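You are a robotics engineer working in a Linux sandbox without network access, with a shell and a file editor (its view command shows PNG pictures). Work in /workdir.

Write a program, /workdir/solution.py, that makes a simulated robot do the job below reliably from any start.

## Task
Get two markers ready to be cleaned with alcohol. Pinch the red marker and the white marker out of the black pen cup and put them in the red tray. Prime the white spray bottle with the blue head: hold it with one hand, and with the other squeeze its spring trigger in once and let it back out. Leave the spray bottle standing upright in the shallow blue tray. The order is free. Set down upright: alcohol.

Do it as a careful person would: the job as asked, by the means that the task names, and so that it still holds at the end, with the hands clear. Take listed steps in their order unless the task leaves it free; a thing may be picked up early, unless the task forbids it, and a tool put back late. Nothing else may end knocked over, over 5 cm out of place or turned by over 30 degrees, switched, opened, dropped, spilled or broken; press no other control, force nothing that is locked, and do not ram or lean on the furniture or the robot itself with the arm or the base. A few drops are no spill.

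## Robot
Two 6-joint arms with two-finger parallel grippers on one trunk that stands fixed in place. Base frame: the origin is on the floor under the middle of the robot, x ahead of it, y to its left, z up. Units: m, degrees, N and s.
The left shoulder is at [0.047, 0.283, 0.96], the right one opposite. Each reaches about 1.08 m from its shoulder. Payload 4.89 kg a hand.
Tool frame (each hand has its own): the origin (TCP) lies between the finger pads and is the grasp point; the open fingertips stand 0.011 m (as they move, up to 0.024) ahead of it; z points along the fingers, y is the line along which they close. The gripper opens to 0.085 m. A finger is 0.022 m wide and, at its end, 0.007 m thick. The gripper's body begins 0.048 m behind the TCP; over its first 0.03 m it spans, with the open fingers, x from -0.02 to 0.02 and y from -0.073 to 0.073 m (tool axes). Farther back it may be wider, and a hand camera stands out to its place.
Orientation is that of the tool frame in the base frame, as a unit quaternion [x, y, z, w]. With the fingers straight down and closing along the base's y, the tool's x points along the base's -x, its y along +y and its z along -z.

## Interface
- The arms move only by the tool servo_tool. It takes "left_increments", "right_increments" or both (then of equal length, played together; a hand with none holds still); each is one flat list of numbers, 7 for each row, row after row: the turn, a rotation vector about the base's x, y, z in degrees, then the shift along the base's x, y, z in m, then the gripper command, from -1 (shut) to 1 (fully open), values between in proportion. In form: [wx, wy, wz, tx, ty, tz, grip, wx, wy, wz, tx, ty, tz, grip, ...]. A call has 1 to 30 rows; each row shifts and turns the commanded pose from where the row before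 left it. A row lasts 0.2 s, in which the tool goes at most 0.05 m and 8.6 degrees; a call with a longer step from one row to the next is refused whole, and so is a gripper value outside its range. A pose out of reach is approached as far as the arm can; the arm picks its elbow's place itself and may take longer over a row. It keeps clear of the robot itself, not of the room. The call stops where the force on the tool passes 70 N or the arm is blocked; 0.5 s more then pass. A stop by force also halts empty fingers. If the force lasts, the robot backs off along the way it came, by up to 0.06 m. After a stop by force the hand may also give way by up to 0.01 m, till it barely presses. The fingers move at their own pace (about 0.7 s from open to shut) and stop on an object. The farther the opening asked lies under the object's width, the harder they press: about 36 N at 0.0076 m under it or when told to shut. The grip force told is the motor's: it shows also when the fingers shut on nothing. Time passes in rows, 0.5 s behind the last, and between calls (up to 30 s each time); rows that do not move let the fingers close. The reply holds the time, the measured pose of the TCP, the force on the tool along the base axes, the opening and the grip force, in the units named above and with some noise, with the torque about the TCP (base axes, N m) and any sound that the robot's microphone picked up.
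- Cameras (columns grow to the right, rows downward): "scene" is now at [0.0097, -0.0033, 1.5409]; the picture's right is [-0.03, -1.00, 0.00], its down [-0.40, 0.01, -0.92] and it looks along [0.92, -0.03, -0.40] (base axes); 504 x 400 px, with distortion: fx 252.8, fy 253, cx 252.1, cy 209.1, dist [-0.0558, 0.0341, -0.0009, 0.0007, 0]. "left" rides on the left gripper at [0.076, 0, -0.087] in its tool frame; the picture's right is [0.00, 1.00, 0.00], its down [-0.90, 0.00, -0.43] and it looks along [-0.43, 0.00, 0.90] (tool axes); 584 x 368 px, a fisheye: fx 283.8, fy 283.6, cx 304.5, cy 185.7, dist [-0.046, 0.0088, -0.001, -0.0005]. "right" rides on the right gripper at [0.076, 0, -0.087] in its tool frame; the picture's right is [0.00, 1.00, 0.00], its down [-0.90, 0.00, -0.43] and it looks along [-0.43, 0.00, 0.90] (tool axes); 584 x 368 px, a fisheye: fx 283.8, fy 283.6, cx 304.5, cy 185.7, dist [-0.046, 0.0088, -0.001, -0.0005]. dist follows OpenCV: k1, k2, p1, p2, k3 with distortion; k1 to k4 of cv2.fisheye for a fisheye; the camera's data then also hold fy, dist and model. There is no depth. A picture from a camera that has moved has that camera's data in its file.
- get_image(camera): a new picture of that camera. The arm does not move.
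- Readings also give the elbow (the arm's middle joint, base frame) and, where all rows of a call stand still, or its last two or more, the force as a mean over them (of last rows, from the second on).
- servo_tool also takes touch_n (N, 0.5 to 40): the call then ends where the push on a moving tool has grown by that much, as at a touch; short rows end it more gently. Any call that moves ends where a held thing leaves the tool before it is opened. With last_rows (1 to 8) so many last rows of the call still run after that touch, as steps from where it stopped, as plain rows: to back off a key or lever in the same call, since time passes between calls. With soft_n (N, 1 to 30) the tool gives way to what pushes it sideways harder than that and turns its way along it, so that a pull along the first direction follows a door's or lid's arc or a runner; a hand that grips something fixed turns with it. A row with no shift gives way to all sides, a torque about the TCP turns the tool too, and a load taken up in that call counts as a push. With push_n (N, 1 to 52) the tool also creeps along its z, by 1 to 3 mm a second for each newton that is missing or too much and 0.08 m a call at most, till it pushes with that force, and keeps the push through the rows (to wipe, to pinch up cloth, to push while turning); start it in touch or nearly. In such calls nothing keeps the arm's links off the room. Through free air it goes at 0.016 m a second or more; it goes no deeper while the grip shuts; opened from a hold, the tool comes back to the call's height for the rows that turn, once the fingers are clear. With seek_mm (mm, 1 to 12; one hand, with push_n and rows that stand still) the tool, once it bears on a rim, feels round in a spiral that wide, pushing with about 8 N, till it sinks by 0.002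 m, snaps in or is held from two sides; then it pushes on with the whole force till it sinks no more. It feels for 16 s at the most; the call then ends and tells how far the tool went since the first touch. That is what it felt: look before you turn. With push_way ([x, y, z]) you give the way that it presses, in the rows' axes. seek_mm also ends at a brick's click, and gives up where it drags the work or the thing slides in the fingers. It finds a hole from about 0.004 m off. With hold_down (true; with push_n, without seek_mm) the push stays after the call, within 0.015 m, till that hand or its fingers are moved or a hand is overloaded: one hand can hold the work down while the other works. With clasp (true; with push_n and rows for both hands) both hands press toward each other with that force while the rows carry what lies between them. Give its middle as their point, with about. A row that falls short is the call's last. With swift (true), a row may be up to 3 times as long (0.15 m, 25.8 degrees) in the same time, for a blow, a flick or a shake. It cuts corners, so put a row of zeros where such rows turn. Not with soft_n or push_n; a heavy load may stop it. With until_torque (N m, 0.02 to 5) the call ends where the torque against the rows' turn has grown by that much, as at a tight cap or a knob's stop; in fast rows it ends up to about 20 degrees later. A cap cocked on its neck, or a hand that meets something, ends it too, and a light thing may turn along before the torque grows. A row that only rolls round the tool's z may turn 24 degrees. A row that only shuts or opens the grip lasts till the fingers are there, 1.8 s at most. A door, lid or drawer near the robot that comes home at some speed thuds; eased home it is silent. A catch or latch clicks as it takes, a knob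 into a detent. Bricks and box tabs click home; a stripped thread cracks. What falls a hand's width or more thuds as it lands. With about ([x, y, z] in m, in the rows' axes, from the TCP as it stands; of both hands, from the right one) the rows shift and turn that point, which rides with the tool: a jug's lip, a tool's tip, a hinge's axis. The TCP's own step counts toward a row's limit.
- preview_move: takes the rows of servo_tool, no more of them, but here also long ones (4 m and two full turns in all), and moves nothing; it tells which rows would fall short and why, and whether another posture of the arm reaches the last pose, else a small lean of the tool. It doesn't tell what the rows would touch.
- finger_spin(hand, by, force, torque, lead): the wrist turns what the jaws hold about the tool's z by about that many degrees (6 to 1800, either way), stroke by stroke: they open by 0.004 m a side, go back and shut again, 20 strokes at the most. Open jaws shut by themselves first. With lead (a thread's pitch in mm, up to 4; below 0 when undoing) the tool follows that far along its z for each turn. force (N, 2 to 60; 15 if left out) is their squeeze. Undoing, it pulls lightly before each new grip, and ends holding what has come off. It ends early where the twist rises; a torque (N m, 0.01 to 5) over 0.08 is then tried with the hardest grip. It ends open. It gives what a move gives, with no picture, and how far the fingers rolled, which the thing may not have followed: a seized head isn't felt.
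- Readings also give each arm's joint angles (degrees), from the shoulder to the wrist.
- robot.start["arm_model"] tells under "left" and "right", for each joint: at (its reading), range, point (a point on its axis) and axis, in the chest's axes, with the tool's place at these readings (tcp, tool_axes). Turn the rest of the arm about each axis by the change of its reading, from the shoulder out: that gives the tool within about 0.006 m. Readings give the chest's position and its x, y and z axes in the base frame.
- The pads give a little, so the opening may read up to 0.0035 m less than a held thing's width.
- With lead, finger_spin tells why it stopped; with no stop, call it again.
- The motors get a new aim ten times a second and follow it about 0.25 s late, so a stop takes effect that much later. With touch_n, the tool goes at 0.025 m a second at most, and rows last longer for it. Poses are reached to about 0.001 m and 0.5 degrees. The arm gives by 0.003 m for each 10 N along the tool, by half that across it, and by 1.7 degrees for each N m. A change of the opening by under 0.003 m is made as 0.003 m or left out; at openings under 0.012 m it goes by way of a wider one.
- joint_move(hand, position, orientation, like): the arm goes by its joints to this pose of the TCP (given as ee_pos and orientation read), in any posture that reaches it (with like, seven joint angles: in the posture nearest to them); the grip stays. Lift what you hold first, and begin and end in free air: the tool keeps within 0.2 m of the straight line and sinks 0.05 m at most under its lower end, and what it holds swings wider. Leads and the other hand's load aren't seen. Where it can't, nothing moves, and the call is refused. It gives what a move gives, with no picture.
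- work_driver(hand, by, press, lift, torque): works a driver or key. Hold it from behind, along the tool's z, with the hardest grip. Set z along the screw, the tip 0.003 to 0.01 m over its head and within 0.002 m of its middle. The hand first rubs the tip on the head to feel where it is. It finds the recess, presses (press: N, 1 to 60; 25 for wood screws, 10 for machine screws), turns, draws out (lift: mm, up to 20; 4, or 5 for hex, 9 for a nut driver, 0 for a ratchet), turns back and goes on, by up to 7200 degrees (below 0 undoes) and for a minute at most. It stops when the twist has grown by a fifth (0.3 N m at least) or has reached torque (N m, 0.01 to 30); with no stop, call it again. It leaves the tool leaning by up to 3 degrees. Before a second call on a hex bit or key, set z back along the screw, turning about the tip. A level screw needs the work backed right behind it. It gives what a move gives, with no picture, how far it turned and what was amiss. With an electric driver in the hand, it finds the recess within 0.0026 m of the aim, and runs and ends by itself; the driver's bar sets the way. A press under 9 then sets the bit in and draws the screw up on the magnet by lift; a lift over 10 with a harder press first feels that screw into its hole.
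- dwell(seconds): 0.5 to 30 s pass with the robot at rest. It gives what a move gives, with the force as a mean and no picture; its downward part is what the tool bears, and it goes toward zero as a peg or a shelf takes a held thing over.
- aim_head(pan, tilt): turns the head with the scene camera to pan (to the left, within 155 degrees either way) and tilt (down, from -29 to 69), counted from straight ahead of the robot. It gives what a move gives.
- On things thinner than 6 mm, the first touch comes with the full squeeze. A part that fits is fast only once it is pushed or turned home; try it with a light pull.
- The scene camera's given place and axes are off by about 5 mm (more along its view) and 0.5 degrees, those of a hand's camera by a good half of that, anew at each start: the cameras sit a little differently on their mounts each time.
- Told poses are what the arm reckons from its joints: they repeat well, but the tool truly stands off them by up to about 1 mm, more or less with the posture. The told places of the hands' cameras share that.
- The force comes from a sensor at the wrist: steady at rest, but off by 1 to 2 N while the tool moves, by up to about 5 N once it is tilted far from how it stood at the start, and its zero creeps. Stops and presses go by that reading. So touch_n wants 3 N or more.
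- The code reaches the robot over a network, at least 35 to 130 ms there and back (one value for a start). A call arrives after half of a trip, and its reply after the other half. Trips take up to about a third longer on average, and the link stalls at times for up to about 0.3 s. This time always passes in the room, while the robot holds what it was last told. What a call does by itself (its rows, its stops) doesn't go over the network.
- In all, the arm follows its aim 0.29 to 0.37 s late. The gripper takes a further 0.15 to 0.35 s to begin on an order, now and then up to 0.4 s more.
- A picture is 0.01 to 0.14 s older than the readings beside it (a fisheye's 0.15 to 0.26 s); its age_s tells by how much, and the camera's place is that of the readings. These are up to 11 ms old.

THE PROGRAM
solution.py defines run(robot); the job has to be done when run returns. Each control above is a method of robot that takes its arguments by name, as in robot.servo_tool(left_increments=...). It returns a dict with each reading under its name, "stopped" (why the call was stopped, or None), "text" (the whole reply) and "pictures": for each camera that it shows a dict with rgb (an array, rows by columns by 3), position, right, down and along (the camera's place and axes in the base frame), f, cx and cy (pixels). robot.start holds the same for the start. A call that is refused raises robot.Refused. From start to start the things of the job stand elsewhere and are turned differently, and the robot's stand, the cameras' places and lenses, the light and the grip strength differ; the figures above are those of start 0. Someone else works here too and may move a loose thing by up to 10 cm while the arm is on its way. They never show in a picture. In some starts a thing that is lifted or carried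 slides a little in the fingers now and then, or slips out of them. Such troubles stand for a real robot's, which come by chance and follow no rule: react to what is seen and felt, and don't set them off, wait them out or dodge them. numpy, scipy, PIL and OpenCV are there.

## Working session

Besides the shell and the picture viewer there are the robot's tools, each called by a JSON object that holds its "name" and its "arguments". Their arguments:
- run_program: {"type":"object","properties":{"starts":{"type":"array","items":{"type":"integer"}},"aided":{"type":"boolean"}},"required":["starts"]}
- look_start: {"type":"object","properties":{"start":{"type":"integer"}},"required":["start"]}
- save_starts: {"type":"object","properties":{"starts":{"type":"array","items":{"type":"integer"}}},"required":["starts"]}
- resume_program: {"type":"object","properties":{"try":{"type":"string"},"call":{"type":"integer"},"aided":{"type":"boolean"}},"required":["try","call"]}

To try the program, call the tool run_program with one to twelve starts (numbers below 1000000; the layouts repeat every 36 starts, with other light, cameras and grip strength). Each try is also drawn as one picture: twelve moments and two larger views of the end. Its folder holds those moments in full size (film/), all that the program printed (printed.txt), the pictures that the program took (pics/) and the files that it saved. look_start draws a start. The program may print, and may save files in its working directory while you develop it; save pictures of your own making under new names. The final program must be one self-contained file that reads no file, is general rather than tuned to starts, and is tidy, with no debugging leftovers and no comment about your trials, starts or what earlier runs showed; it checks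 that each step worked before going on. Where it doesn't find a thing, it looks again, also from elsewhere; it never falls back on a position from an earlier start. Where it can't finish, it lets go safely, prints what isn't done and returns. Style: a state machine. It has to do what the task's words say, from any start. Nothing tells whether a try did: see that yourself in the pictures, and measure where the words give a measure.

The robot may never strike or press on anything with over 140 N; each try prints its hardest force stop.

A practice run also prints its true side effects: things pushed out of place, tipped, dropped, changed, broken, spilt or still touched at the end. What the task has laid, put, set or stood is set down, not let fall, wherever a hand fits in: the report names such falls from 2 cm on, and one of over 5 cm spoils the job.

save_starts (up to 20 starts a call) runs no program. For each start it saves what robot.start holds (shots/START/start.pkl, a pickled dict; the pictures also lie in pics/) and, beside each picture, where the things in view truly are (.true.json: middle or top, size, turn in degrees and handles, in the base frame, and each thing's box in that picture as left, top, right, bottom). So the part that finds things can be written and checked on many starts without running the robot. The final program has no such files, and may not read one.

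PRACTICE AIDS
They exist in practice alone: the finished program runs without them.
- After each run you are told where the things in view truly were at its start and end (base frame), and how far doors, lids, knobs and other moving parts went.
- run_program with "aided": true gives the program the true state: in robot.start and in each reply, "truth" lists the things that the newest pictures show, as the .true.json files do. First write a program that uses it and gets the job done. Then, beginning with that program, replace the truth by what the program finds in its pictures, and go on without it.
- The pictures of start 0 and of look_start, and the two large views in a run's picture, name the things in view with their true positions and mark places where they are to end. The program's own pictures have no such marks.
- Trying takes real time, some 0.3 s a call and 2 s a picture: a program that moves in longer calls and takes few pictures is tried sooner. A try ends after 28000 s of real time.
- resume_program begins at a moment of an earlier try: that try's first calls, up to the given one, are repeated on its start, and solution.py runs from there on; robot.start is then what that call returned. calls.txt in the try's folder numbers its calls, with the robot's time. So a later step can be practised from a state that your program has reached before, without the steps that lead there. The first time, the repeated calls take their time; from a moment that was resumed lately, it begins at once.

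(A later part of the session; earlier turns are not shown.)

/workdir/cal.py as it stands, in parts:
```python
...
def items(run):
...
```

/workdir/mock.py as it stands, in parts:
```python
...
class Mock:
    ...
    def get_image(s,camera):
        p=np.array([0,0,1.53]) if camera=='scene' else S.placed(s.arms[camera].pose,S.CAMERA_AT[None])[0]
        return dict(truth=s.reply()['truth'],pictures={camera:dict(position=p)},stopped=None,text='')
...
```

```bash
cd /workdir && cmp solution.py final_v12.py && wc -l solution.py && ls runs | tail -14
```

```text
1985 solution.py
057_start199
057_start202
058_start196
058_start205
058_start206
058_start207
058_start208
058_start209
058_start211
058_start212
058_start213
058_start214
058_start215
058_start232
```

View /workdir/runs/058_start232/film.png

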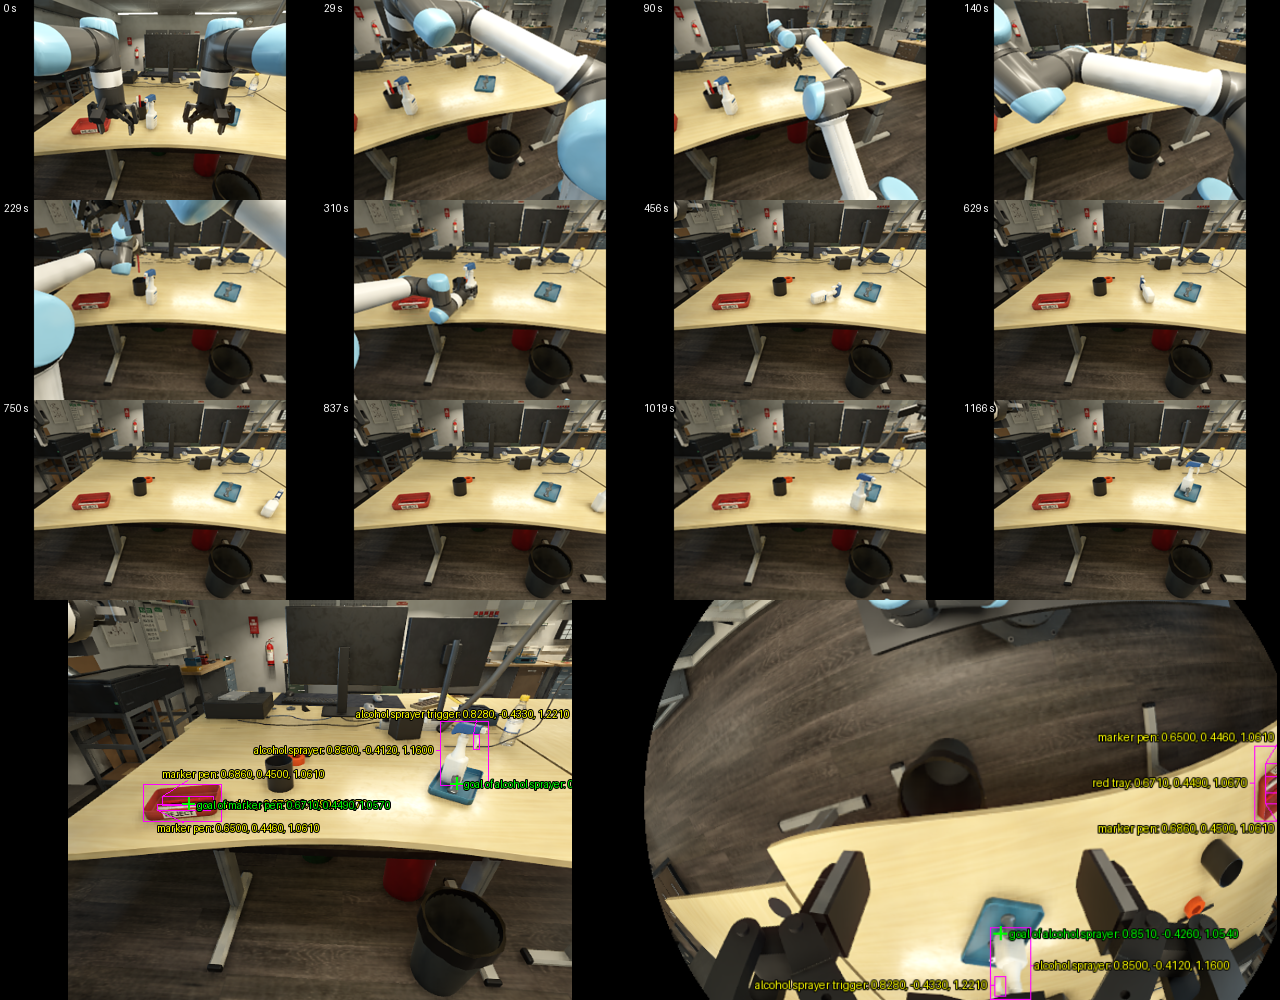

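```bash
cd /workdir && cat runs/058_start232/printed.txt | cut -c1-200 | head -40; ls runs/058_start232; wc -l runs/058_start232/calls.txt; head -5 runs/058_start232/calls.txt | cut -c1-250
```

```text
PUT_ASIDE: the spray bottle slipped out of the left hand
PUT_ASIDE: the spray bottle slipped out of the right hand
PUT_ASIDE: the spray bottle slipped out of the right hand
Both markers lie in the red tray, and the primed spray bottle stands in the blue tray.
calls.txt
film
film.png
pics
printed.txt
solution.py
365 runs/058_start232/calls.txt
1 5.1 s servo_tool
2 8.5 s servo_tool
3 9.8 s aim_head
4 9.9 s get_image
5 11.3 s aim_head
```

View /workdir/runs/058_start214/film.png

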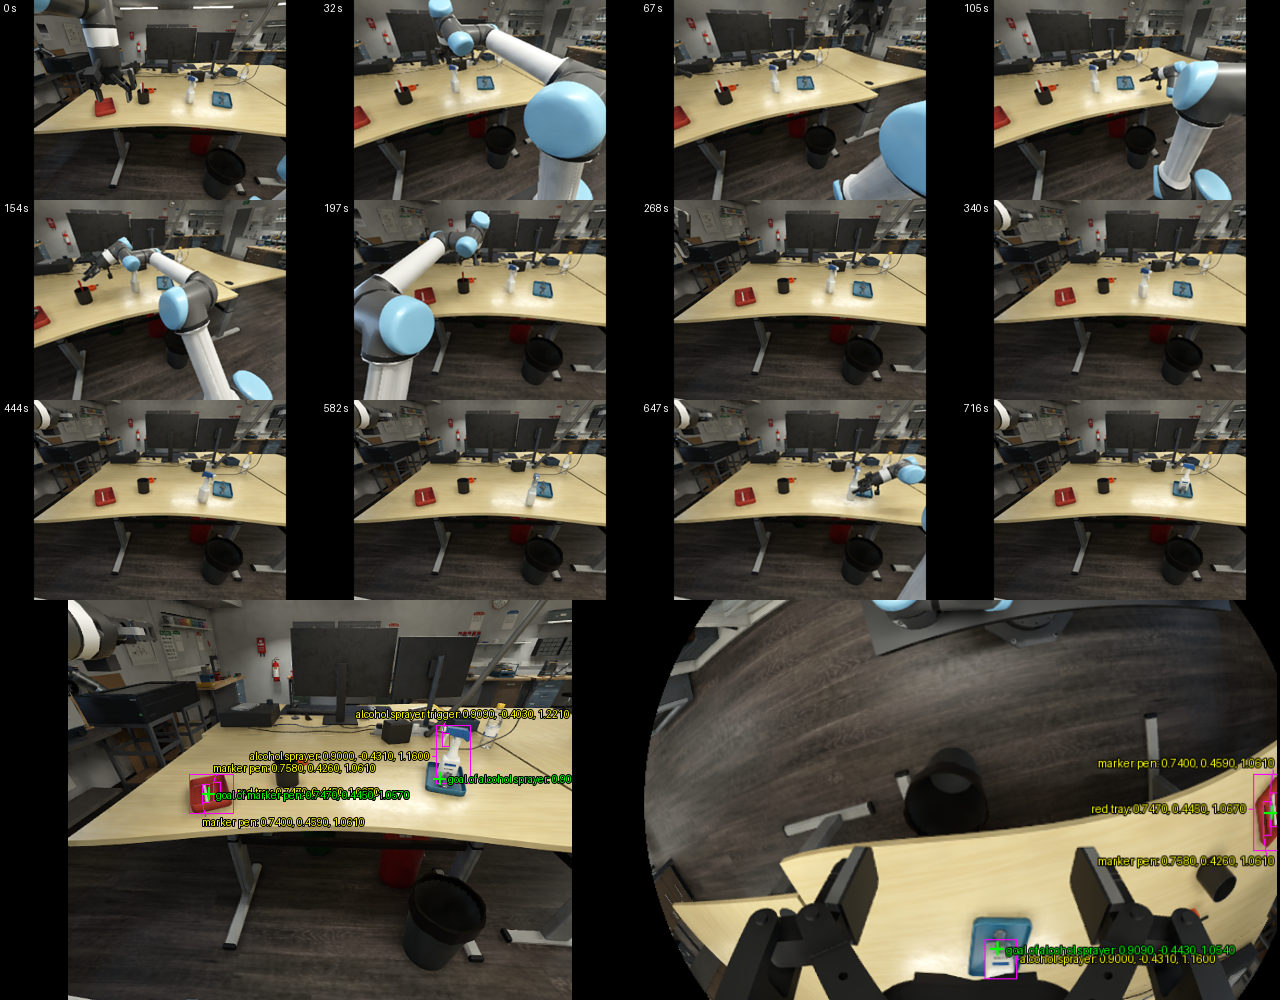

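```bash
cd /workdir && ls runs/058_start232/pics | grep png | tr '\n' ' ' | cut -c1-3000; echo; sed -n 120,365p runs/058_start232/calls.txt | awk '{printf "%s:%s:%s ", $1,$2,substr($4,1,3)}' | cut -c1-4500
```

```text
000_left.png 000_right.png 000_scene.png 005_scene.png 007_scene.png 009_scene.png 012_right.png 014_right.png 019_right.png 023_left.png 026_left.png 030_left.png 032_left.png 035_left.png 038_left.png 042_right.png 045_right.png 050_right.png 056_left.png 067_right.png 068_left.png 079_scene.png 082_left.png 085_left.png 087_left.png 090_left.png 092_left.png 096_left.png 101_left.png 109_right.png 110_left.png 121_scene.png 124_left.png 126_left.png 129_left.png 135_left.png 145_right.png 146_left.png 149_right.png 151_right.png 152_left.png 160_scene.png 162_right.png 164_right.png 169_right.png 174_right.png 181_left.png 182_right.png 193_scene.png 195_left.png 197_left.png 201_left.png 205_right.png 210_left.png 211_right.png 220_scene.png 223_right.png 225_right.png 227_right.png 230_right.png 235_left.png 236_right.png 238_left.png 246_scene.png 248_left.png 250_left.png 252_left.png 257_right.png 259_right.png 261_right.png 263_right.png 269_left.png 270_right.png 283_scene.png 285_right.png 287_right.png 289_right.png 291_right.png 297_left.png 298_right.png 311_scene.png 313_right.png 316_right.png 319_right.png 324_right.png 335_left.png 336_right.png 340_left.png 343_left.png 344_right.png 355_scene.png 357_right.png 360_right.png 365_right.png 371_right.png 380_left.png 381_right.png 393_left.png 394_right.png 404_scene.png 406_right.png 408_right.png 412_right.png 

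120:335.6:ser 121:335.6:get 122:335.8:get 123:343.0:ser 124:347.7:ser 125:349.7:dwe 126:354.5:ser 127:359.8:ser 128:360.9:aim 129:360.9:get 130:370.7:ser 131:370.8:get 132:374.6:ser 133:374.6:get 134:380.4:ser 135:382.3:joi 136:386.8:ser 137:386.9:get 138:402.4:ser 139:407.4:ser 140:409.3:ser 141:409.3:get 142:414.0:ser 143:416.7:ser 144:418.8:ser 145:422.0:ser 146:426.9:ser 147:427.0:get 148:427.1:get 149:433.8:ser 150:437.1:ser 151:439.2:ser 152:441.5:ser 153:443.3:ser 154:446.0:ser 155:449.3:ser 156:454.9:ser 157:455.9:aim 158:456.0:get 159:461.0:ser 160:461.0:get 161:465.0:ser 162:465.1:get 163:470.7:ser 164:472.6:joi 165:477.4:ser 166:477.4:get 167:496.0:ser 168:500.9:ser 169:501.0:get 170:505.6:ser 171:508.4:ser 172:510.5:ser 173:516.1:ser 174:516.2:get 175:516.2:get 176:524.4:ser 177:528.8:ser 178:530.6:ser 179:532.7:dwe 180:537.4:ser 181:542.0:ser 182:543.0:aim 183:543.0:get 184:551.2:ser 185:555.7:ser 186:555.8:get 187:559.6:ser 188:559.6:get 189:563.0:ser 190:563.1:get 191:581.3:ser 192:581.3:get 193:586.0:ser 194:588.9:ser 195:591.0:ser 196:596.0:ser 197:596.1:get 198:596.1:get 199:604.0:ser 200:604.1:get 201:614.0:ser 202:617.0:ser 203:619.0:dwe 204:623.8:ser 205:628.1:ser 206:629.2:aim 207:629.2:get 208:640.3:ser 209:640.4:get 210:643.6:ser 211:643.6:get 212:650.4:ser 213:650.5:get 214:664.6:ser 215:667.8:ser 216:671.9:ser 217:672.0:get 218:675.8:ser 219:675.8:get 220:681.0:ser 221:681.1:get 222:699.1:ser 223:699.2:get 224:704.0:ser 225:706.8:ser 226:708.9:ser 227:713.5:ser 228:713.6:get 229:713.6:get 230:721.5:ser 231:725.9:ser 232:730.2:ser 233:733.1:ser 234:735.3:ser 235:737.0:ser 236:738.8:ser 237:741.5:ser 238:744.8:ser 239:749.2:ser 240:750.2:aim 241:750.3:get 242:755.7:ser 243:755.8:get 244:761.0:ser 245:761.0:get 246:764.8:ser 247:764.9:get 248:782.3:ser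 249:782.3:get 250:787.0:ser 251:789.9:ser 252:792.0:ser 253:798.2:ser 254:798.3:get 255:798.4:get 256:807.4:ser 257:814.4:ser 258:816.3:ser 259:818.4:ser 260:820.8:ser 261:822.6:ser 262:825.1:ser 263:828.4:ser 264:830.8:ser 265:835.5:ser 266:836.6:aim 267:836.6:get 268:840.8:ser 269:840.8:get 270:846.4:ser 271:849.1:ser 272:849.2:get 273:855.0:ser 274:857.3:ser 275:857.4:get 276:871.8:ser 277:873.7:joi 278:878.1:ser 279:880.4:ser 280:880.5:get 281:885.3:ser 282:888.2:ser 283:890.4:ser 284:894.5:ser 285:896.4:joi 286:900.0:ser 287:903.9:ser 288:906.6:ser 289:912.6:ser 290:912.6:get 291:912.7:get 292:921.5:ser 293:923.4:joi 294:929.6:ser 295:929.6:get 296:937.2:ser 297:937.2:get 298:937.3:get 299:946.0:ser 300:948.9:ser 301:951.0:ser 302:953.7:ser 303:955.4:ser 304:958.1:ser 305:961.5:ser 306:963.6:ser 307:967.0:ser 308:968.0:aim 309:968.1:get 310:971.9:ser 311:972.0:get 312:978.3:ser 313:984.4:ser 314:984.4:get 315:990.2:ser 316:995.8:ser 317:997.7:joi 318:1003.6:ser 319:1003.7:get 320:1019.4:ser 321:1021.3:joi 322:1025.2:ser 323:1027.4:ser 324:1027.4:get 325:1032.0:ser 326:1034.8:ser 327:1036.9:ser 328:1041.1:ser 329:1043.0:joi 330:1046.5:ser 331:1049.4:ser 332:1055.4:ser 333:1055.4:get 334:1055.5:get 335:1060.1:ser 336:1065.4:ser 337:1068.2:ser 338:1071.9:ser 339:1077.1:ser 340:1083.0:ser 341:1090.3:ser 342:1093.2:ser 343:1097.5:ser 344:1100.2:ser 345:1100.3:get 346:1100.3:get 347:1107.8:ser 348:1110.4:ser 349:1112.2:ser 350:1114.9:ser 351:1118.2:ser 352:1123.4:ser 353:1125.6:ser 354:1129.7:ser 355:1130.7:aim 356:1130.8:get 357:1134.8:ser 358:1134.8:get 359:1139.3:ser 360:1139.3:get 361:1143.7:ser 362:1145.6:joi 363:1151.0:ser 364:1151.0:get 365:1166.1:ser 
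```

```bash
cd /workdir && wc -l src/*.py && grep -n "def \|^class " src/g_job.py
```

```text
   278 src/a_head.py
   160 src/b_arm.py
   185 src/c_world.py
   360 src/d_plan.py
   139 src/e_drive.py
   394 src/f_sight.py
   469 src/g_job.py
  1985 total
3:class State(Enum):
23:class Job:
26:    def __init__(self, robot):
37:    def run(self):
51:    def wanted(self):
56:    def missing(self):
60:    def waiting(self):
64:    def choose(self):
77:    def delivered(self, thing):
88:    def holder(self):
91:    def park_others(self, arm=None):
96:    def glance(self, turn=0.0):
100:    def inspect(self, target, distance, elevation, subjects=()):
113:    def confirm(self, thing, pictures):
120:    def survey(self):
132:    def search(self):
162:    def end_search(self, thing):
166:    def miss(self, thing, why):
174:    def measure(self):
207:    def first_route(self, poses):
217:    def carry_in_view(self, legs=None, earlier=()):
233:    def has_slid(self, side_view):
247:    def let_down(self, pose, tray=None):
262:    def leave_marker(self, arm):
271:    def leave_bottle(self, arm):
285:    def put_aside(self):
304:    def pinch_marker(self):
325:    def take(self, arm, thing, pose, width, hold):
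332:    def lay_marker(self):
347:    def remaining_costs(self):
353:    def needs_regrip(self, grip):
356:    def best_grip(self):
374:    def take_bottle(self):
394:    def prime_bottle(self):
424:    def stand_bottle(self):
439:    def recover(self):
447:    def finish(self):
468:def run(robot):
```

```bash
cd /workdir && cat src/g_job.py
```

```text
# ---------------------------------------------------------------- the job

class State(Enum):
    SURVEY = auto()
    SEARCH = auto()
    MEASURE = auto()
    CHOOSE = auto()
    PINCH_MARKER = auto()
    LAY_MARKER = auto()
    TAKE_BOTTLE = auto()
    PRIME_BOTTLE = auto()
    STAND_BOTTLE = auto()
    PUT_ASIDE = auto()
    RECOVER = auto()
    FINISH = auto()
    DONE = auto()


MOST_SETBACKS, MOST_STEPS, MOST_MISSES = 14, 220, 3
SQUEEZE, SQUEEZED = 0.040, (0.044, 0.055)


class Job:
    """The state machine. Each state has a method of its name, which returns the next state."""

    def __init__(self, robot):
        self.world = World()
        self.driver = Driver(robot, self.world)
        self.eyes = Eyes(robot, self.world)
        self.front = robot.start["head pan, tilt"][0]
        self.grips = standing_grips(self.world)
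        self.grip = self.taken_from = None
        self.set_down, self.primed = set(), False
        self.missed = []
        self.mapped = self.cup_proven = self.bottle_first = False

    def run(self):
        state, setbacks, steps = State.SEARCH, 0, 0
        while state is not State.DONE:
            steps += 1
            if setbacks > MOST_SETBACKS or steps > MOST_STEPS:
                state = State.FINISH
            try:
                state = getattr(self, state.name.lower())()
            except Setback as setback:
                print(f"{state.name}: {setback}")
                state, setbacks = State.RECOVER, setbacks + 1
                self.world.unrest = min(0.3 * setbacks, 2.0)

    @property
    def wanted(self):
        """The things of the job, but for those that two whole searches have not found."""
        return [thing for thing in self.world.fixtures + self.world.markers if self.missed.count(thing) < 2]

    @property
    def missing(self):
        return [thing for thing in self.wanted if thing.pose is None]

    @property
    def waiting(self):
        """The markers that are still to be laid in the red tray."""
        return [marker for marker in self.world.markers if marker.measured and not self.delivered(marker)]

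    def choose(self):
        """Takes the next step of the job, from what is seen to be done."""
        world = self.world
        if self.missing:
            return State.SEARCH
        if not all(thing.measured for thing in self.wanted):
            return State.MEASURE
        markers_due = self.waiting and world.cup.measured and world.red_tray.measured
        if world.bottle.measured and world.blue_tray.measured and not (self.primed and self.delivered(world.bottle)):
            if self.bottle_first or not markers_due:
                return State.TAKE_BOTTLE
        return State.PINCH_MARKER if markers_due else State.FINISH

    def delivered(self, thing):
        """Whether the thing was set down by hand and is seen to rest in its tray, the bottle upright."""
        bottle = thing is self.world.bottle
        if thing not in self.set_down or not thing.measured or bottle and not thing.upright:
            return False
        tray = self.world.blue_tray if bottle else self.world.red_tray
        return np.all(tray.surrounds(placed(thing.pose, thing.shape.load[:, :3])))

    # Looking

    @property
    def holder(self):
        return next((arm for arm in self.world.arms if arm.held), None)

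    def park_others(self, arm=None):
        for other in self.world.arms:
            if other is not arm and not other.held:
                self.driver.park(other)

    def glance(self, turn=0.0):
        self.driver.aim_head(self.front + turn)
        return self.eyes.shoot("scene")

    def inspect(self, target, distance, elevation, subjects=()):
        """Three pictures of a place, taken by a hand camera from different sides."""
        arms, pictures = self.world.arms, []
        for _ in range(3):
            sights = [unit(target - picture.position) for picture in pictures]
            arm, joints = plan_view(self.world, arms, target, distance, elevation, subjects, sights)
            arms = [arm]
            self.park_others(arm)
            self.driver.set_width(arm, OPEN)
            self.driver.travel(arm, joints)
            pictures.append(self.eyes.shoot(arm.name))
        return pictures

    def confirm(self, thing, pictures):
        """Makes sure that a thing, and the vessel in which it rests, are still where they were measured."""
        for subject in {thing: None, self.world.vessel_of(thing): None}:
            if subject.measured and self.eyes.has_moved(subject, pictures, 0.012):
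                self.world.mistrust(subject)
                raise Setback(f"the {subject.name} is not where it was")

    def survey(self):
        """Checks from the head that nothing has been moved, and places anew what has."""
        self.park_others()
        pictures = [self.glance()]
        for thing in self.world.things([self.holder and self.holder.held]):
            if thing in self.world.fixtures:
                if thing.doubt < ROUGH and self.eyes.has_moved(thing, pictures, 0.025):
                    self.world.mistrust(thing)
                if thing.doubt == ROUGH:
                    self.eyes.locate(thing, pictures)
        return State.PUT_ASIDE if self.holder else State.CHOOSE

    def search(self):
        """Looks for what is missing: from the head, then with a hand camera from high over the desk."""
        world = self.world
        self.park_others()
        for turns in ((25, 0, -25), (-65, -45), (45, 65)):
            if missing := [thing for thing in self.missing if thing in world.fixtures and len(thing.misses) < 2]:
                pictures = [self.glance(turn) for turn in turns]
                if not self.mapped:
                    self.eyes.map_desk(pictures)
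                    self.mapped = True
                for thing in missing:
                    self.eyes.locate(thing, pictures)
        for marker in world.markers:
            if marker in self.missing and not marker.misses and world.cup.pose is not None:
                world.expect_in_cup(marker)
        turn, reach = combinations([0, 28, -28], [0.7, 0.95])
        places = reach[:, None] * way(self.front + turn) + DESK * UP
        if last_seen := [thing.misses[0] for thing in self.missing if thing.misses]:
            places = places[np.argsort(cdist(places, last_seen).min(axis=1))]
        for place in places:
            if self.missing:
                pictures = self.inspect(place, 0.45, 65)
                for thing in self.missing:
                    self.eyes.locate(thing, pictures)
        if missing := self.missing:
            for thing in missing:
                self.end_search(thing)
            raise Setback("nowhere to be seen: " + ", ".join(f"the {thing.name}" for thing in missing))
        return State.CHOOSE

    def end_search(self, thing):
        self.missed.append(thing)
        thing.misses = []

    def miss(self, thing, why):
        """Has the thing searched for elsewhere. A search that has followed several false leads counts as failed."""
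        thing.misses.append(self.world.floor(thing.place))
        thing.pose = None
        if len(thing.misses) > MOST_MISSES:
            self.end_search(thing)
        raise Setback(why)

    def measure(self):
        """Measures the first thing whose pose is in doubt, and the markers beside it.

        A black thing counts as the pen cup only once a marker has been seen in it.
        """
        world = self.world
        thing = next(thing for thing in self.wanted if not thing.measured)
        if on_trial := thing is world.cup and not self.cup_proven:
            for marker in world.markers:
                world.expect_in_cup(marker)
        place, tall = world.floor(thing.middle), thing.middle[2] > DESK + 0.04
        markers = [marker for marker in world.things()
                   if marker in world.markers and np.linalg.norm(world.floor(marker.place) - place) < 0.06]
        pictures = self.inspect(place + 0.11 * tall * UP, 0.27, 35 if tall else 60, [thing, *markers])
        self.confirm(thing, pictures)
        for subject in [thing, *markers]:
            if not subject.measured:
                self.eyes.measure(subject, pictures)
        if not thing.measured:
            self.miss(thing, f"the {thing.name} is not where it should be")
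        if np.linalg.norm(world.floor(thing.middle) - place) > 0.06:
            thing.doubt = SLIGHT
        elif on_trial:
            self.cup_proven = any(marker.measured for marker in world.contents(thing))
            if not self.cup_proven:
                self.miss(thing, "what looked like the pen cup holds no marker")
        for subject in [thing, *markers]:
            if subject.measured:
                subject.misses = []
        return State.CHOOSE

    # Carrying

    def first_route(self, poses):
        """The number of the first of these tool poses to which the held thing can be carried, and the legs to it."""
        arm = self.holder
        upright = arm.held is self.world.bottle and arm.held.pose[2, 2] > 0.9
        for number, pose in enumerate(poses):
            for level in (True,) if upright else (True, False):
                if legs := self.world.route(arm, arm.inverse(pose, arm.flipped), level):
                    return number, legs
        raise Setback(f"there is no way to carry the {arm.held.name}")

    def carry_in_view(self, legs=None, earlier=()):
        """Carries the held thing along the legs, if any, and returns a picture of it from the other hand."""
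        arm, viewer = self.holder, self.world.other(self.holder)
        legs = legs or [np.array([arm.joints] * 2)]
        target = placed(arm.forward(legs[-1][-1]), arm.load[:, :3]).mean(axis=0)
        elevation = 25 if arm.held is self.world.bottle else 45
        sights = [unit(target - picture.position) for picture in earlier]
        try:
            _, joints = plan_view(self.world, [viewer], target, 0.3, elevation, [arm.held], sights, legs)
        except Setback:
            joints = REST[viewer.flipped]
        self.driver.set_width(viewer, OPEN)
        self.driver.travel(viewer, joints)
        self.driver.follow(arm, legs)
        return self.eyes.shoot(viewer.name)

    def has_slid(self, side_view):
        """Whether the held thing has slid in the fingers. A second side view makes sure, and tells how it sits."""
        arm = self.holder
        own_view = self.eyes.shoot(arm.name)
        if self.eyes.find_slid(arm, own_view, [side_view]) is None:
            return False
        pose = self.eyes.find_slid(arm, own_view, [side_view, self.carry_in_view(earlier=[side_view])])
        if pose is None:
            return False
        arm.held.pose, arm.hold = pose, np.linalg.inv(arm.pose) @ pose
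        if arm.held is self.world.bottle:
            self.grip = self.grip.slid()
        return True

    def let_down(self, pose, tray=None):
        """Lowers the held thing till it is borne, at about this pose of the tool, lets go and draws the hand clear."""
        driver, arm = self.driver, self.holder
        thing = arm.held
        early = driver.feel(arm, shifted(pose, 0.012 * UP), TOUCH)
        if early and tray:
            self.world.mistrust(tray)
            raise Setback(f"the {thing.name} touched something above the floor of the {tray.name}")
        if not early and not driver.feel(arm, shifted(pose, -0.015 * UP), TOUCH, step=0.002):
            raise Setback(f"the {thing.name} did not touch down")
        if thing is self.world.bottle:
            self.leave_bottle(arm)
        else:
            self.leave_marker(arm)

    def leave_marker(self, arm):
        """Eases the hand up, so that the lower finger does not drag on the floor, opens it and draws it clear."""
        driver = self.driver
        sink = abs(arm.pose[2, 1]) * (PINCH_RELEASE - arm.width) / 2
        driver.straight(arm, shifted(arm.pose, (0.0015 + sink) * UP))
        self.set_down.add(arm.held)
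        driver.release(arm, PINCH_RELEASE)
        driver.straight(arm, shifted(arm.pose, LAY_HOVER * UP))

    def leave_bottle(self, arm):
        """Opens the hand and draws it back. If the bottle has slid, the fingers first sink from under its head."""
        driver, bottle, opening = self.driver, arm.held, self.grip.opening
        driver.straight(arm, shifted(arm.pose, 0.0007 * UP))
        self.set_down.add(bottle)
        excess = arm.pose[2, 3] - self.world.floor(bottle.place)[2] - max(self.grip.first_pose[2, 3], BELOW_TRIGGER)
        if excess > 0.004 and arm.width < 2 * NECK_RADIUS + 0.006:
            driver.release(arm, NARROW)
            driver.feel(arm, shifted(arm.pose, -excess * UP), TOUCH)
            if abs(arm.pose[:3, 1] @ bottle.pose[:3, 0]) > 0.6:  # Opened wider, a finger would push the trigger.
                opening = NARROW
        driver.release(arm, opening)
        driver.straight(arm, backed(arm.pose, GRIP_RUN), 0.3)

    def put_aside(self):
        """Puts the held thing on bare desk, where it can be taken anew; or else the bottle back where it was."""
        world, arm = self.world, self.holder
        self.has_slid(self.carry_in_view())
        self.park_others()
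        if bottle := arm.held is world.bottle:
            feet = [*itertools.islice(plan_regrip(world, self.grip, self.remaining_costs()), 8), self.taken_from]
            poses, hover = [foot @ self.grip.pose for foot in feet], GRIP_LIFT
        else:
            poses, hover = [lay.pose for lay in itertools.islice(plan_lay_aside(world, arm), 4)], LAY_HOVER
        number, legs = self.first_route(shifted(pose, hover * UP) for pose in poses)
        self.driver.follow(arm, legs)
        self.let_down(poses[number])
        if bottle and number == len(poses) - 1:
            raise Setback("the bottle had to be put back")
        return State.SURVEY

    # The markers

    def pinch_marker(self):
        """Pinches the marker that is easiest to get at, and draws it up clear of the cup."""
        world, driver, waiting = self.world, self.driver, self.waiting
        plans = [(plan, marker) for marker in waiting if (plan := plan_pinch(world, marker))]
        if not plans:
            for marker in waiting:
                self.set_down.add(marker)
                marker.doubt = SLIGHT
            self.bottle_first = True
            raise Setback("there is no way to pinch a marker")
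        (_, arm, flipped, pose, hold, lift), marker = min(plans, key=lambda pair: pair[0].cost)
        self.park_others(arm)
        driver.set_width(arm, PINCH_OPEN)
        driver.travel(arm, arm.inverse(backed(pose, PINCH_RUN), flipped))
        self.confirm(marker, [self.eyes.shoot(arm.name)])
        self.take(arm, marker, pose, 2 * MARKER_RADIUS, hold)
        for other in waiting:
            other.doubt = SLIGHT * (other is not marker)
        driver.straight(arm, shifted(arm.pose, lift))
        return State.LAY_MARKER

    def take(self, arm, thing, pose, width, hold):
        self.set_down.discard(thing)
        if self.driver.feel(arm, pose):
            self.world.mistrust(thing)
            raise Setback(f"the hand bumped into something at the {thing.name}")
        self.driver.grasp(arm, thing, width, hold)

    def lay_marker(self):
        """Lays the held marker flat on the floor of the red tray."""
        world, arm = self.world, self.holder
        lay = plan_lay(world, arm, arm.flipped, arm.held, arm.hold, world.red_tray.pose)
        if not lay:
            raise Setback("there is no way to lay the marker in the tray")
        picture = self.carry_in_view(self.first_route([shifted(lay.pose, LAY_HOVER * UP)])[1])
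        if self.has_slid(picture):
            return State.LAY_MARKER
        self.confirm(world.red_tray, [picture])
        self.let_down(lay.pose, world.red_tray)
        return State.SURVEY

    # The bottle

    def remaining_costs(self):
        """For each grip, what the rest of the job costs once the bottle is held with it, without a new grip."""
        spots = tray_spots(self.world) if self.world.blue_tray.measured else None
        return {grip: grip.cost + (plan_stand(self.world, grip, spots)[0] if spots else 0)
                if self.primed or grip.frees_trigger else np.inf for grip in self.grips}

    def needs_regrip(self, grip):
        return not (self.world.bottle.upright and (self.primed or grip.frees_trigger))

    def best_grip(self):
        """The grip with which to take the bottle now, if there is one that the job can go on from."""
        world, remaining = self.world, self.remaining_costs()
        if world.bottle.upright:
            regrip = min(*remaining.values(), 100) + REGRIP_COST
            after = {grip: min(cost, regrip + grip.cost + 1.5 * (not grip.frees_trigger and not self.primed))
                     for grip, cost in remaining.items()}
        else:
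            after = {grip: grip.cost + 4 * (grip.width < 2 * BODY_HALF[1])
                     for grip in self.grips + fetching_grips(world) if grip.fetches or not grip.flipped}
        costs = {grip: 2 * grip_cost(world, grip, world.bottle.pose[None])[0] + cost + whim
                 for (grip, cost), whim in zip(after.items(), world.whim(len(after)))}
        for grip in sorted(costs, key=costs.get)[:8]:
            if np.isfinite(costs[grip]):
                if not self.needs_regrip(grip) or next(plan_regrip(world, grip, remaining), None) is not None:
                    return grip
        return None

    def take_bottle(self):
        """Grips the bottle and lifts it."""
        driver, bottle = self.driver, self.world.bottle
        grip = self.grip = self.best_grip()
        if not grip:
            self.world.mistrust(bottle)
            self.bottle_first = False
            raise Setback("there is no way to grip the bottle")
        arm, pose = grip.arm, bottle.pose @ grip.pose
        self.park_others(arm)
        driver.set_width(arm, grip.opening)
        driver.travel(arm, arm.inverse(backed(pose, GRIP_RUN), grip.flipped))
        self.confirm(bottle, [self.eyes.shoot(arm.name)])
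        self.taken_from = bottle.pose
        self.take(arm, bottle, pose, grip.width, np.linalg.inv(grip.pose))
        driver.straight(arm, shifted(arm.pose, GRIP_LIFT * UP))
        if self.needs_regrip(grip):
            return State.PUT_ASIDE
        return State.STAND_BOTTLE if self.primed else State.PRIME_BOTTLE

    def prime_bottle(self):
        """Holds the bottle low over the desk, while the other hand squeezes the trigger once and lets it back out."""
        world, driver, bottle = self.world, self.driver, self.world.bottle
        holder, presser = self.holder, world.other(self.holder)
        driver.travel(presser, REST[True])
        driver.set_width(presser, OPEN)
        plans = list(itertools.islice(plan_priming(world, self.grip), 6))
        number, legs = self.first_route(foot @ self.grip.pose for foot, _ in plans)
        reach = plans[number][1]
        driver.follow(holder, legs)
        waiting = presser.inverse(bottle.pose @ backed(reach, TRIGGER_RUN), True)
        driver.travel(presser, waiting)
        if self.has_slid(self.eyes.shoot(presser.name)):
            return State.PRIME_BOTTLE if self.grip.frees_trigger else State.PUT_ASIDE
        driver.travel(presser, waiting)
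        if driver.feel(presser, bottle.pose @ reach, TOUCH):
            raise Setback("the hand bumped into the bottle")
        try:
            driver.set_width(presser, SQUEEZE)
        finally:
            width = presser.width
            self.primed = "click" in driver.heard or SQUEEZED[0] < width < SQUEEZED[1]
            driver.set_width(presser, OPEN)
        if driver.feel(presser, backed(presser.pose, TRIGGER_RUN)):
            raise Setback("the hand caught on the bottle")
        if not self.primed:
            raise Setback(f"the trigger did not go in: the fingers shut at {width:.3f} m")
        driver.park(presser)
        return State.STAND_BOTTLE

    def stand_bottle(self):
        """Stands the held bottle where the blue tray has the most room."""
        world = self.world
        cost, foot = plan_stand(world, self.grip, tray_spots(world))
        if foot is None or cost + self.grip.cost > min(self.remaining_costs().values()) + REGRIP_COST + 1:
            return State.PUT_ASIDE
        picture = self.carry_in_view(self.first_route([shifted(foot, TRAY_HOVER * UP) @ self.grip.pose])[1])
        if self.has_slid(picture):
            return State.STAND_BOTTLE
        self.confirm(world.blue_tray, [picture])
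        self.let_down(foot @ self.grip.pose, world.blue_tray)
        return State.SURVEY

    # What goes wrong, and the end

    def recover(self):
        """Draws the hands clear. Fingers that have lost their load may have shut on a thin part of it."""
        for arm in sorted(self.world.arms, key=lambda arm: bool(arm.held)):
            if not arm.held and arm.asked_width == 0 and arm.width > 0.002:
                self.driver.let_go(arm)
            self.driver.back_out(arm)
        return State.SURVEY

    def finish(self):
        """Lets go of what is still held, parks the arms, and tells what is done."""
        world = self.world
        for _ in range(2):
            if self.holder:
                with suppress(Setback):
                    self.put_aside()
        for arm in world.arms:
            with suppress(Setback):
                if arm.held:
                    self.driver.let_go(arm)
                    self.driver.back_out(arm)
                self.driver.park(arm)
        undone = [f"the {marker.name} is not in the red tray" for marker in world.markers if not self.delivered(marker)]
        undone += ["the spray bottle is not primed"] * (not self.primed)
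        undone += ["the spray bottle does not stand in the blue tray"] * (not self.delivered(world.bottle))
        print("Not done: " + "; ".join(undone) + "." if undone else
              "Both markers lie in the red tray, and the primed spray bottle stands in the blue tray.")
        return State.DONE


def run(robot):
    Job(robot).run()
```

```bash
cd /workdir && cat src/e_drive.py; P=runs/058_start232/pics; python mont.py /tmp/m232.png 4 0.55 $P/145_right.png $P/146_left.png $P/149_right.png $P/151_right.png $P/174_right.png $P/181_left.png $P/182_right.png $P/193_scene.png $P/205_right.png $P/210_left.png $P/211_right.png $P/220_scene.png $P/230_right.png $P/235_left.png $P/236_right.png $P/238_left.png
```

```text
# ---------------------------------------------------------------- moving

ROW_SHIFT, ROW_TURN, ROWS_A_CALL = 0.035, 7.0, 30
TOUCH, BUMP = 4.0, 8.0


class Driver:
    """Moves the arms and the head, keeps the readings up to date, and raises a Setback where a move fails."""

    def __init__(self, robot, world):
        self.robot, self.world, self.heard = robot, world, ""
        self.note(robot.start)
        for arm in world.arms:
            arm.asked_width = arm.width

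    def note(self, reply):
        self.heard = str(reply.get("heard", ""))
        for arm in self.world.arms:
            arm.update(reply)

    def call(self, control, **arguments):
        """Returns why the call was stopped, if it was."""
        try:
            reply = control(**arguments)
        except self.robot.Refused as refusal:
            raise Setback(f"a call was refused: {refusal}") from None
        self.note(reply)
        if "held thing left" in reply["text"]:
            self.note(self.robot.dwell(seconds=1.5))  # The fingers may still catch it by a narrower part.
        for arm in self.world.arms:
            thing = arm.held
            if thing and arm.width < 0.3 * arm.held_width:
                arm.held = None
                thing.pose, thing.doubt = shifted(thing.pose, (DESK - thing.lowest) * UP), ROUGH
                raise Setback(f"the {thing.name} slipped out of the {arm.name} hand")
            if thing and arm.width < arm.held_width - 0.008:
                arm.held_width = arm.width
                raise Setback(f"the {thing.name} has slid far in the {arm.name} hand")
        return reply["stopped"]

    def servo(self, arm, poses, **options):
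        poses = np.concatenate([arm.pose[None], poses])
        rows = np.column_stack([turn_between(poses[:-1], poses[1:]), np.diff(poses[:, :3, 3], axis=0),
                                np.full(len(poses) - 1, np.clip(2 * arm.asked_width / OPEN - 1, -1, 1))])
        return self.call(self.robot.servo_tool, **{f"{arm.name}_increments": rows.ravel().tolist()}, **options)

    def glide(self, arm, poses, speed=1.0, joints=None):
        """Goes through the poses, easing in and out."""
        distance, angle = apart(poses[:-1], poses[1:])
        if joints is not None:
            angle = np.maximum(angle, np.abs(np.diff(joints, axis=0)).max(axis=1))
        marks = np.append(0, np.cumsum(np.maximum(distance / ROW_SHIFT, angle / ROW_TURN) + 1e-6)) / speed
        count = int(marks[-1]) + 4
        pace = np.clip(np.minimum(np.arange(count), np.arange(count)[::-1]) + 1, 0, 3)
        stops = np.minimum(marks[-1] * np.cumsum(np.append(pace, 0)) / pace.sum(), marks[-1])
        axes = Slerp(marks, Rotation.from_matrix(poses[:, :3, :3]))(stops).as_matrix()
        origins = np.column_stack([np.interp(stops, marks, values) for values in poses[:, :3, 3].T])
        rows = frame(origins, axes[:, :, 0], axes[:, :, 2])
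        for part in np.array_split(rows, -(-len(rows) // ROWS_A_CALL)):
            stopped = self.servo(arm, part)
            distance, angle = apart(arm.pose, part[-1])
            if stopped or distance > 0.008 or angle > 4:
                raise Setback(f"the {arm.name} arm did not arrive: {stopped or 'it fell short'}")

    def straight(self, arm, pose, speed=0.4):
        self.glide(arm, np.array([arm.pose, pose]), speed)

    def follow(self, arm, legs):
        if legs is None:
            raise Setback(f"there is no clear way for the {arm.name} arm")
        for joints in legs:
            if np.abs(joints[-1] - joints[0]).max() > 0.05:
                self.glide(arm, arm.forward(joints), 0.65 if arm.held else 1.0, joints)

    def travel(self, arm, joints):
        """Goes to these joint angles round what is in the way, flipping the wrist on the way if they ask for it."""
        flipped = bool(joints[4] < 0)
        if np.isnan(joints[0]):
            raise Setback(f"a pose is out of the {arm.name} arm's reach")
        if flipped != arm.flipped:
            self.travel(arm, GATE[arm.flipped])
            gate = arm.forward(GATE[flipped])
            self.call(self.robot.joint_move, hand=arm.name, position=gate[:3, 3].tolist(),
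                      orientation=Rotation.from_matrix(gate[:3, :3]).as_quat().tolist(),
                      like=np.insert(GATE[flipped], 2, 0).tolist())
            if flipped != arm.flipped:
                raise Setback(f"the {arm.name} wrist did not flip")
        if not (legs := self.world.route(arm, joints)):
            self.back_out(arm)
        self.follow(arm, legs or self.world.route(arm, joints) or self.world.route(arm, joints, scatter=True))

    def feel(self, arm, pose, force=BUMP, step=0.005):
        """Goes slowly and straight to the pose; tells whether the hand or its load touched something on the way."""
        poses = line(arm.pose, pose, max(step, apart(arm.pose, pose)[0] / (ROWS_A_CALL - 3)))
        return self.servo(arm, np.concatenate([poses[1:], poses[-1:]]), touch_n=force) is not None

    def back_out(self, arm):
        """Draws a hand that is close to something back or up, whichever leads into the clear."""
        if self.world.clearance(arm, arm.joints, load=arm.load, sag=arm.sag)[0] < 0.035:
            goals = [shifted(arm.pose, 0.06 * UP)] + [backed(arm.pose, GRIP_RUN)] * (not arm.held)
            gaps = [self.world.sweep(arm, arm.flipped, arm.pose, goal, load=arm.load) for goal in goals]
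            self.feel(arm, goals[np.argmax([gap.mean() + gap.min() for gap in gaps])])

    def park(self, arm):
        if np.abs(arm.joints - REST[arm.flipped]).max() > 3:
            self.travel(arm, REST[arm.flipped])

    def set_width(self, arm, width):
        """Moves the fingers and waits till they are there."""
        if abs(width - arm.asked_width) > 0.002:
            arm.asked_width = width
            self.servo(arm, np.array([arm.pose] * 7))

    def grasp(self, arm, thing, width, hold):
        """Shuts the fingers on a thing of this width, or opens them again if they do not find it."""
        before = arm.asked_width
        self.set_width(arm, 0.0)
        found = arm.width
        if not width - 0.005 < found < width + 0.004:
            self.set_width(arm, before)
            self.world.mistrust(thing)
            raise Setback(f"the fingers shut at {found:.3f} m, which is not the {thing.name}")
        arm.held, arm.hold, arm.held_width = thing, hold, found
        arm.slide_way = unit(-arm.pose[2, :3] * [1, 0, 1])

    def release(self, arm, width):
        if arm.held:
            arm.held.doubt, arm.held = SLIGHT, None
        self.set_width(arm, width)

    def let_go(self, arm):
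        """Lowers whatever the fingers pinch till it is borne, and opens them a little."""
        self.feel(arm, shifted(arm.pose, (DESK - arm.pose[2, 3]) * UP), TOUCH)
        self.release(arm, min(arm.width + 0.02, OPEN))

    def aim_head(self, pan):
        self.call(self.robot.aim_head, pan=float(pan), tilt=35.0)
```

View /tmp/m232.png

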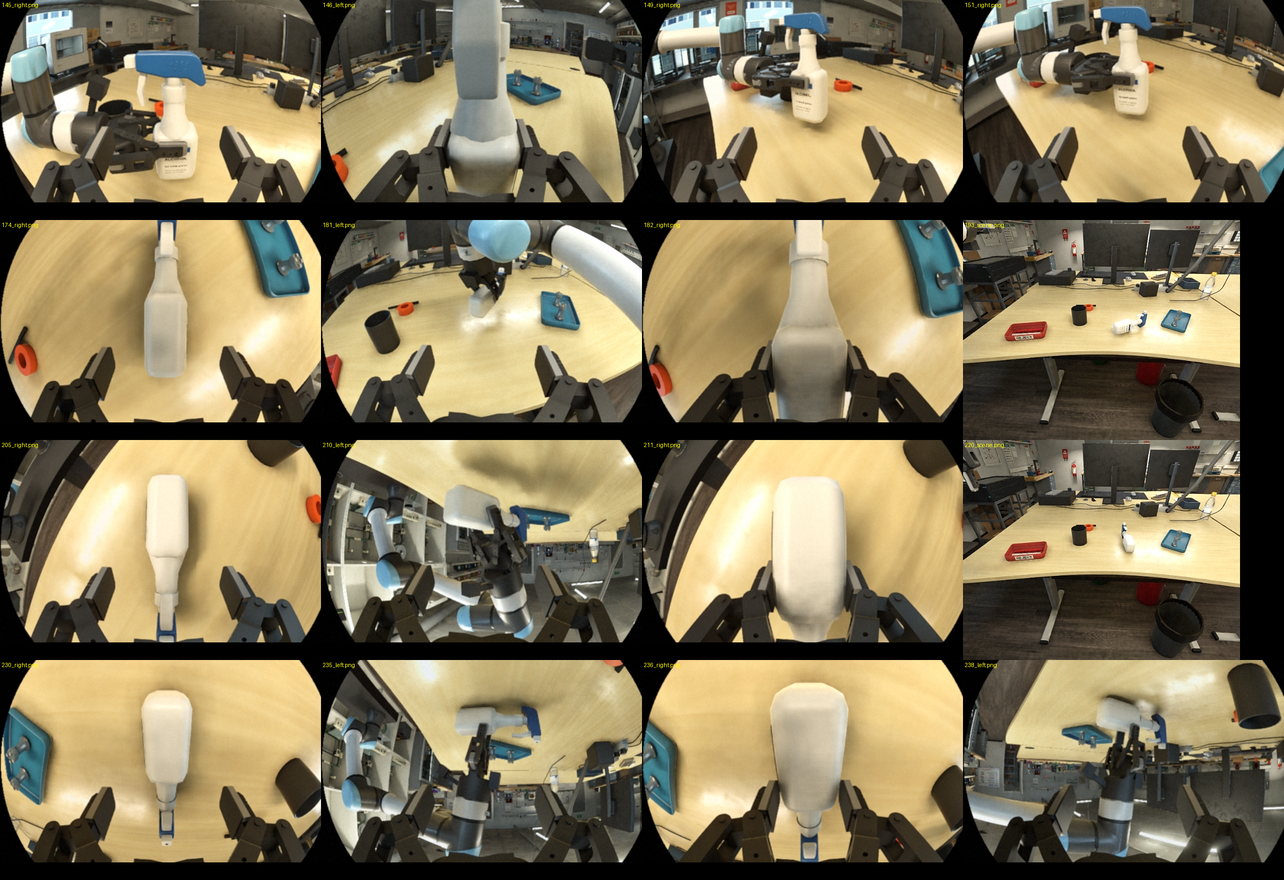

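```bash
cd /workdir && cat > solution.py <<'EOF'
import numpy as np
from scipy.spatial.transform import Rotation
def run(robot):
    s = robot.start
    print(s["text"][:900])
    print(np.round(Rotation.from_quat(s["right_orientation"]).as_matrix(), 2))
    for cam in ("left", "scene", "right"):
        r = robot.get_image(camera=cam)
        for t in r.get("truth", []):
            if "spray" in str(t.get("name", "")) and "trigger" not in str(t.get("name", "")):
                print(cam, {k: v for k, v in t.items() if k != "box"})
EOF
```

```text
(no output)
```

{"name": "resume_program", "arguments": {"try": "058_start232", "call": 177, "aided": true}}

```text
start 232: the program ran to its end; ended at 529 s after 3 calls; force stops 0; side effects: solvent tipped; solvent is still touched; picture: runs/059_start232/film.png
truly, at the start (base frame, m): alcohol sprayer middle [0.683, 0.094, 1.156], turned -23.0 degrees; alcohol sprayer trigger middle [0.656, 0.105, 1.217], turned to -0.0 degrees (shut 0.0, open 20.0); marker pen middle [0.824, 0.18, 1.129], turned 0.0 degrees; red tray middle [0.671, 0.449, 1.067], turned -78.0 degrees; marker pen middle [0.803, 0.192, 1.129], turned 0.0 degrees
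truly, at the end (base frame, m): alcohol sprayer middle [0.771, -0.145, 1.182], turned 14.0 degrees; alcohol sprayer trigger middle [0.788, -0.171, 1.242], turned to -0.0 degrees (shut 0.0, open 20.0); drip tray top [0.851, -0.426, 1.054], turned -31.0 degrees; marker pen middle [0.686, 0.45, 1.061], turned -35.0 degrees; red tray middle [0.671, 0.449, 1.067], turned -78.0 degrees; marker pen middle [0.65, 0.446, 1.061], turned -170.0 degrees; wet resin figure middle [0.8, -0.395, 1.08], turned 149.0 degrees; drip tray middle [0.851, -0.426, 1.062], turned -31.0 degrees; pen cup middle [0.81, 0.18, 1.097], turned 0.0 degrees; wet resin figure middle [0.885, -0.447, 1.08], turned 149.0 degrees; tape roll middle [1.0, 0.15, 1.062], turned 0.0 degrees; marker pen middle [1.05, 0.175, 1.057], turned 0.0 degrees
truly, parts that move: alcohol sprayer trigger turns from 0 (shut) to 20 (open) degrees: -0 at the start, -0 to -0 on the way, -0 at the end
t: 528.8
left_ee_pos: [0.3373, 0.3551, 1.4575]
left_orientation: [-0.129, 0.992, -0.001, 0.003]
left_wrist_force: [0.7, -0.2, -0.4]
left_moment: [0.0, 0.09, 0.02]
left_grip_width: 0.0849
left_grip_force: 0.1
left_joint angles: [-15.1, -10.3, 0.0, 45.3, 35.4, 89.9, -0.3]
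left_elbow: [-0.0108, 0.394, 1.3781]
right_ee_pos: [0.7488, -0.1362, 1.1663]
right_orientation: [0.074, 0.964, 0.182, 0.178]
right_wrist_force: [-0.8, 0.3, -2.9]
right_moment: [-0.03, -0.06, -0.1]
right_grip_width: 0.0501
right_grip_force: 32.7
right_joint angles: [6.7, 18.9, 0.0, 75.2, 119.0, 73.9, 19.1]
right_elbow: [0.1959, -0.3971, 1.3619]
right joints allow a turn about the tool's z of: [150.0, -190.0]
chest position: [0.0002, -0.0002, 0.9599]
chest axes: [[1.0, 0.0, -0.0001], [0.0, 1.0, 0.0001], [0.0001, -0.0001, 1.0]]
head pan, tilt: [3.2, 35.0]
[[-0.93  0.08  0.37]
 [ 0.21  0.92  0.32]
 [-0.32  0.38 -0.87]]
left {'name': 'alcohol sprayer', 'centre': [0.771, -0.145, 1.182], 'size': [0.098, 0.05, 0.212], 'yaw': 14.0, 'tilt': 47, 'foot_top_z': [1.07, 1.294]}
scene {'name': 'alcohol sprayer', 'centre': [0.771, -0.145, 1.182], 'size': [0.098, 0.05, 0.212], 'yaw': 14.0, 'tilt': 47, 'foot_top_z': [1.07, 1.294]}
right {'name': 'alcohol sprayer', 'centre': [0.771, -0.145, 1.182], 'size': [0.098, 0.05, 0.212], 'yaw': 14.0, 'tilt': 47, 'foot_top_z': [1.07, 1.294]}
```

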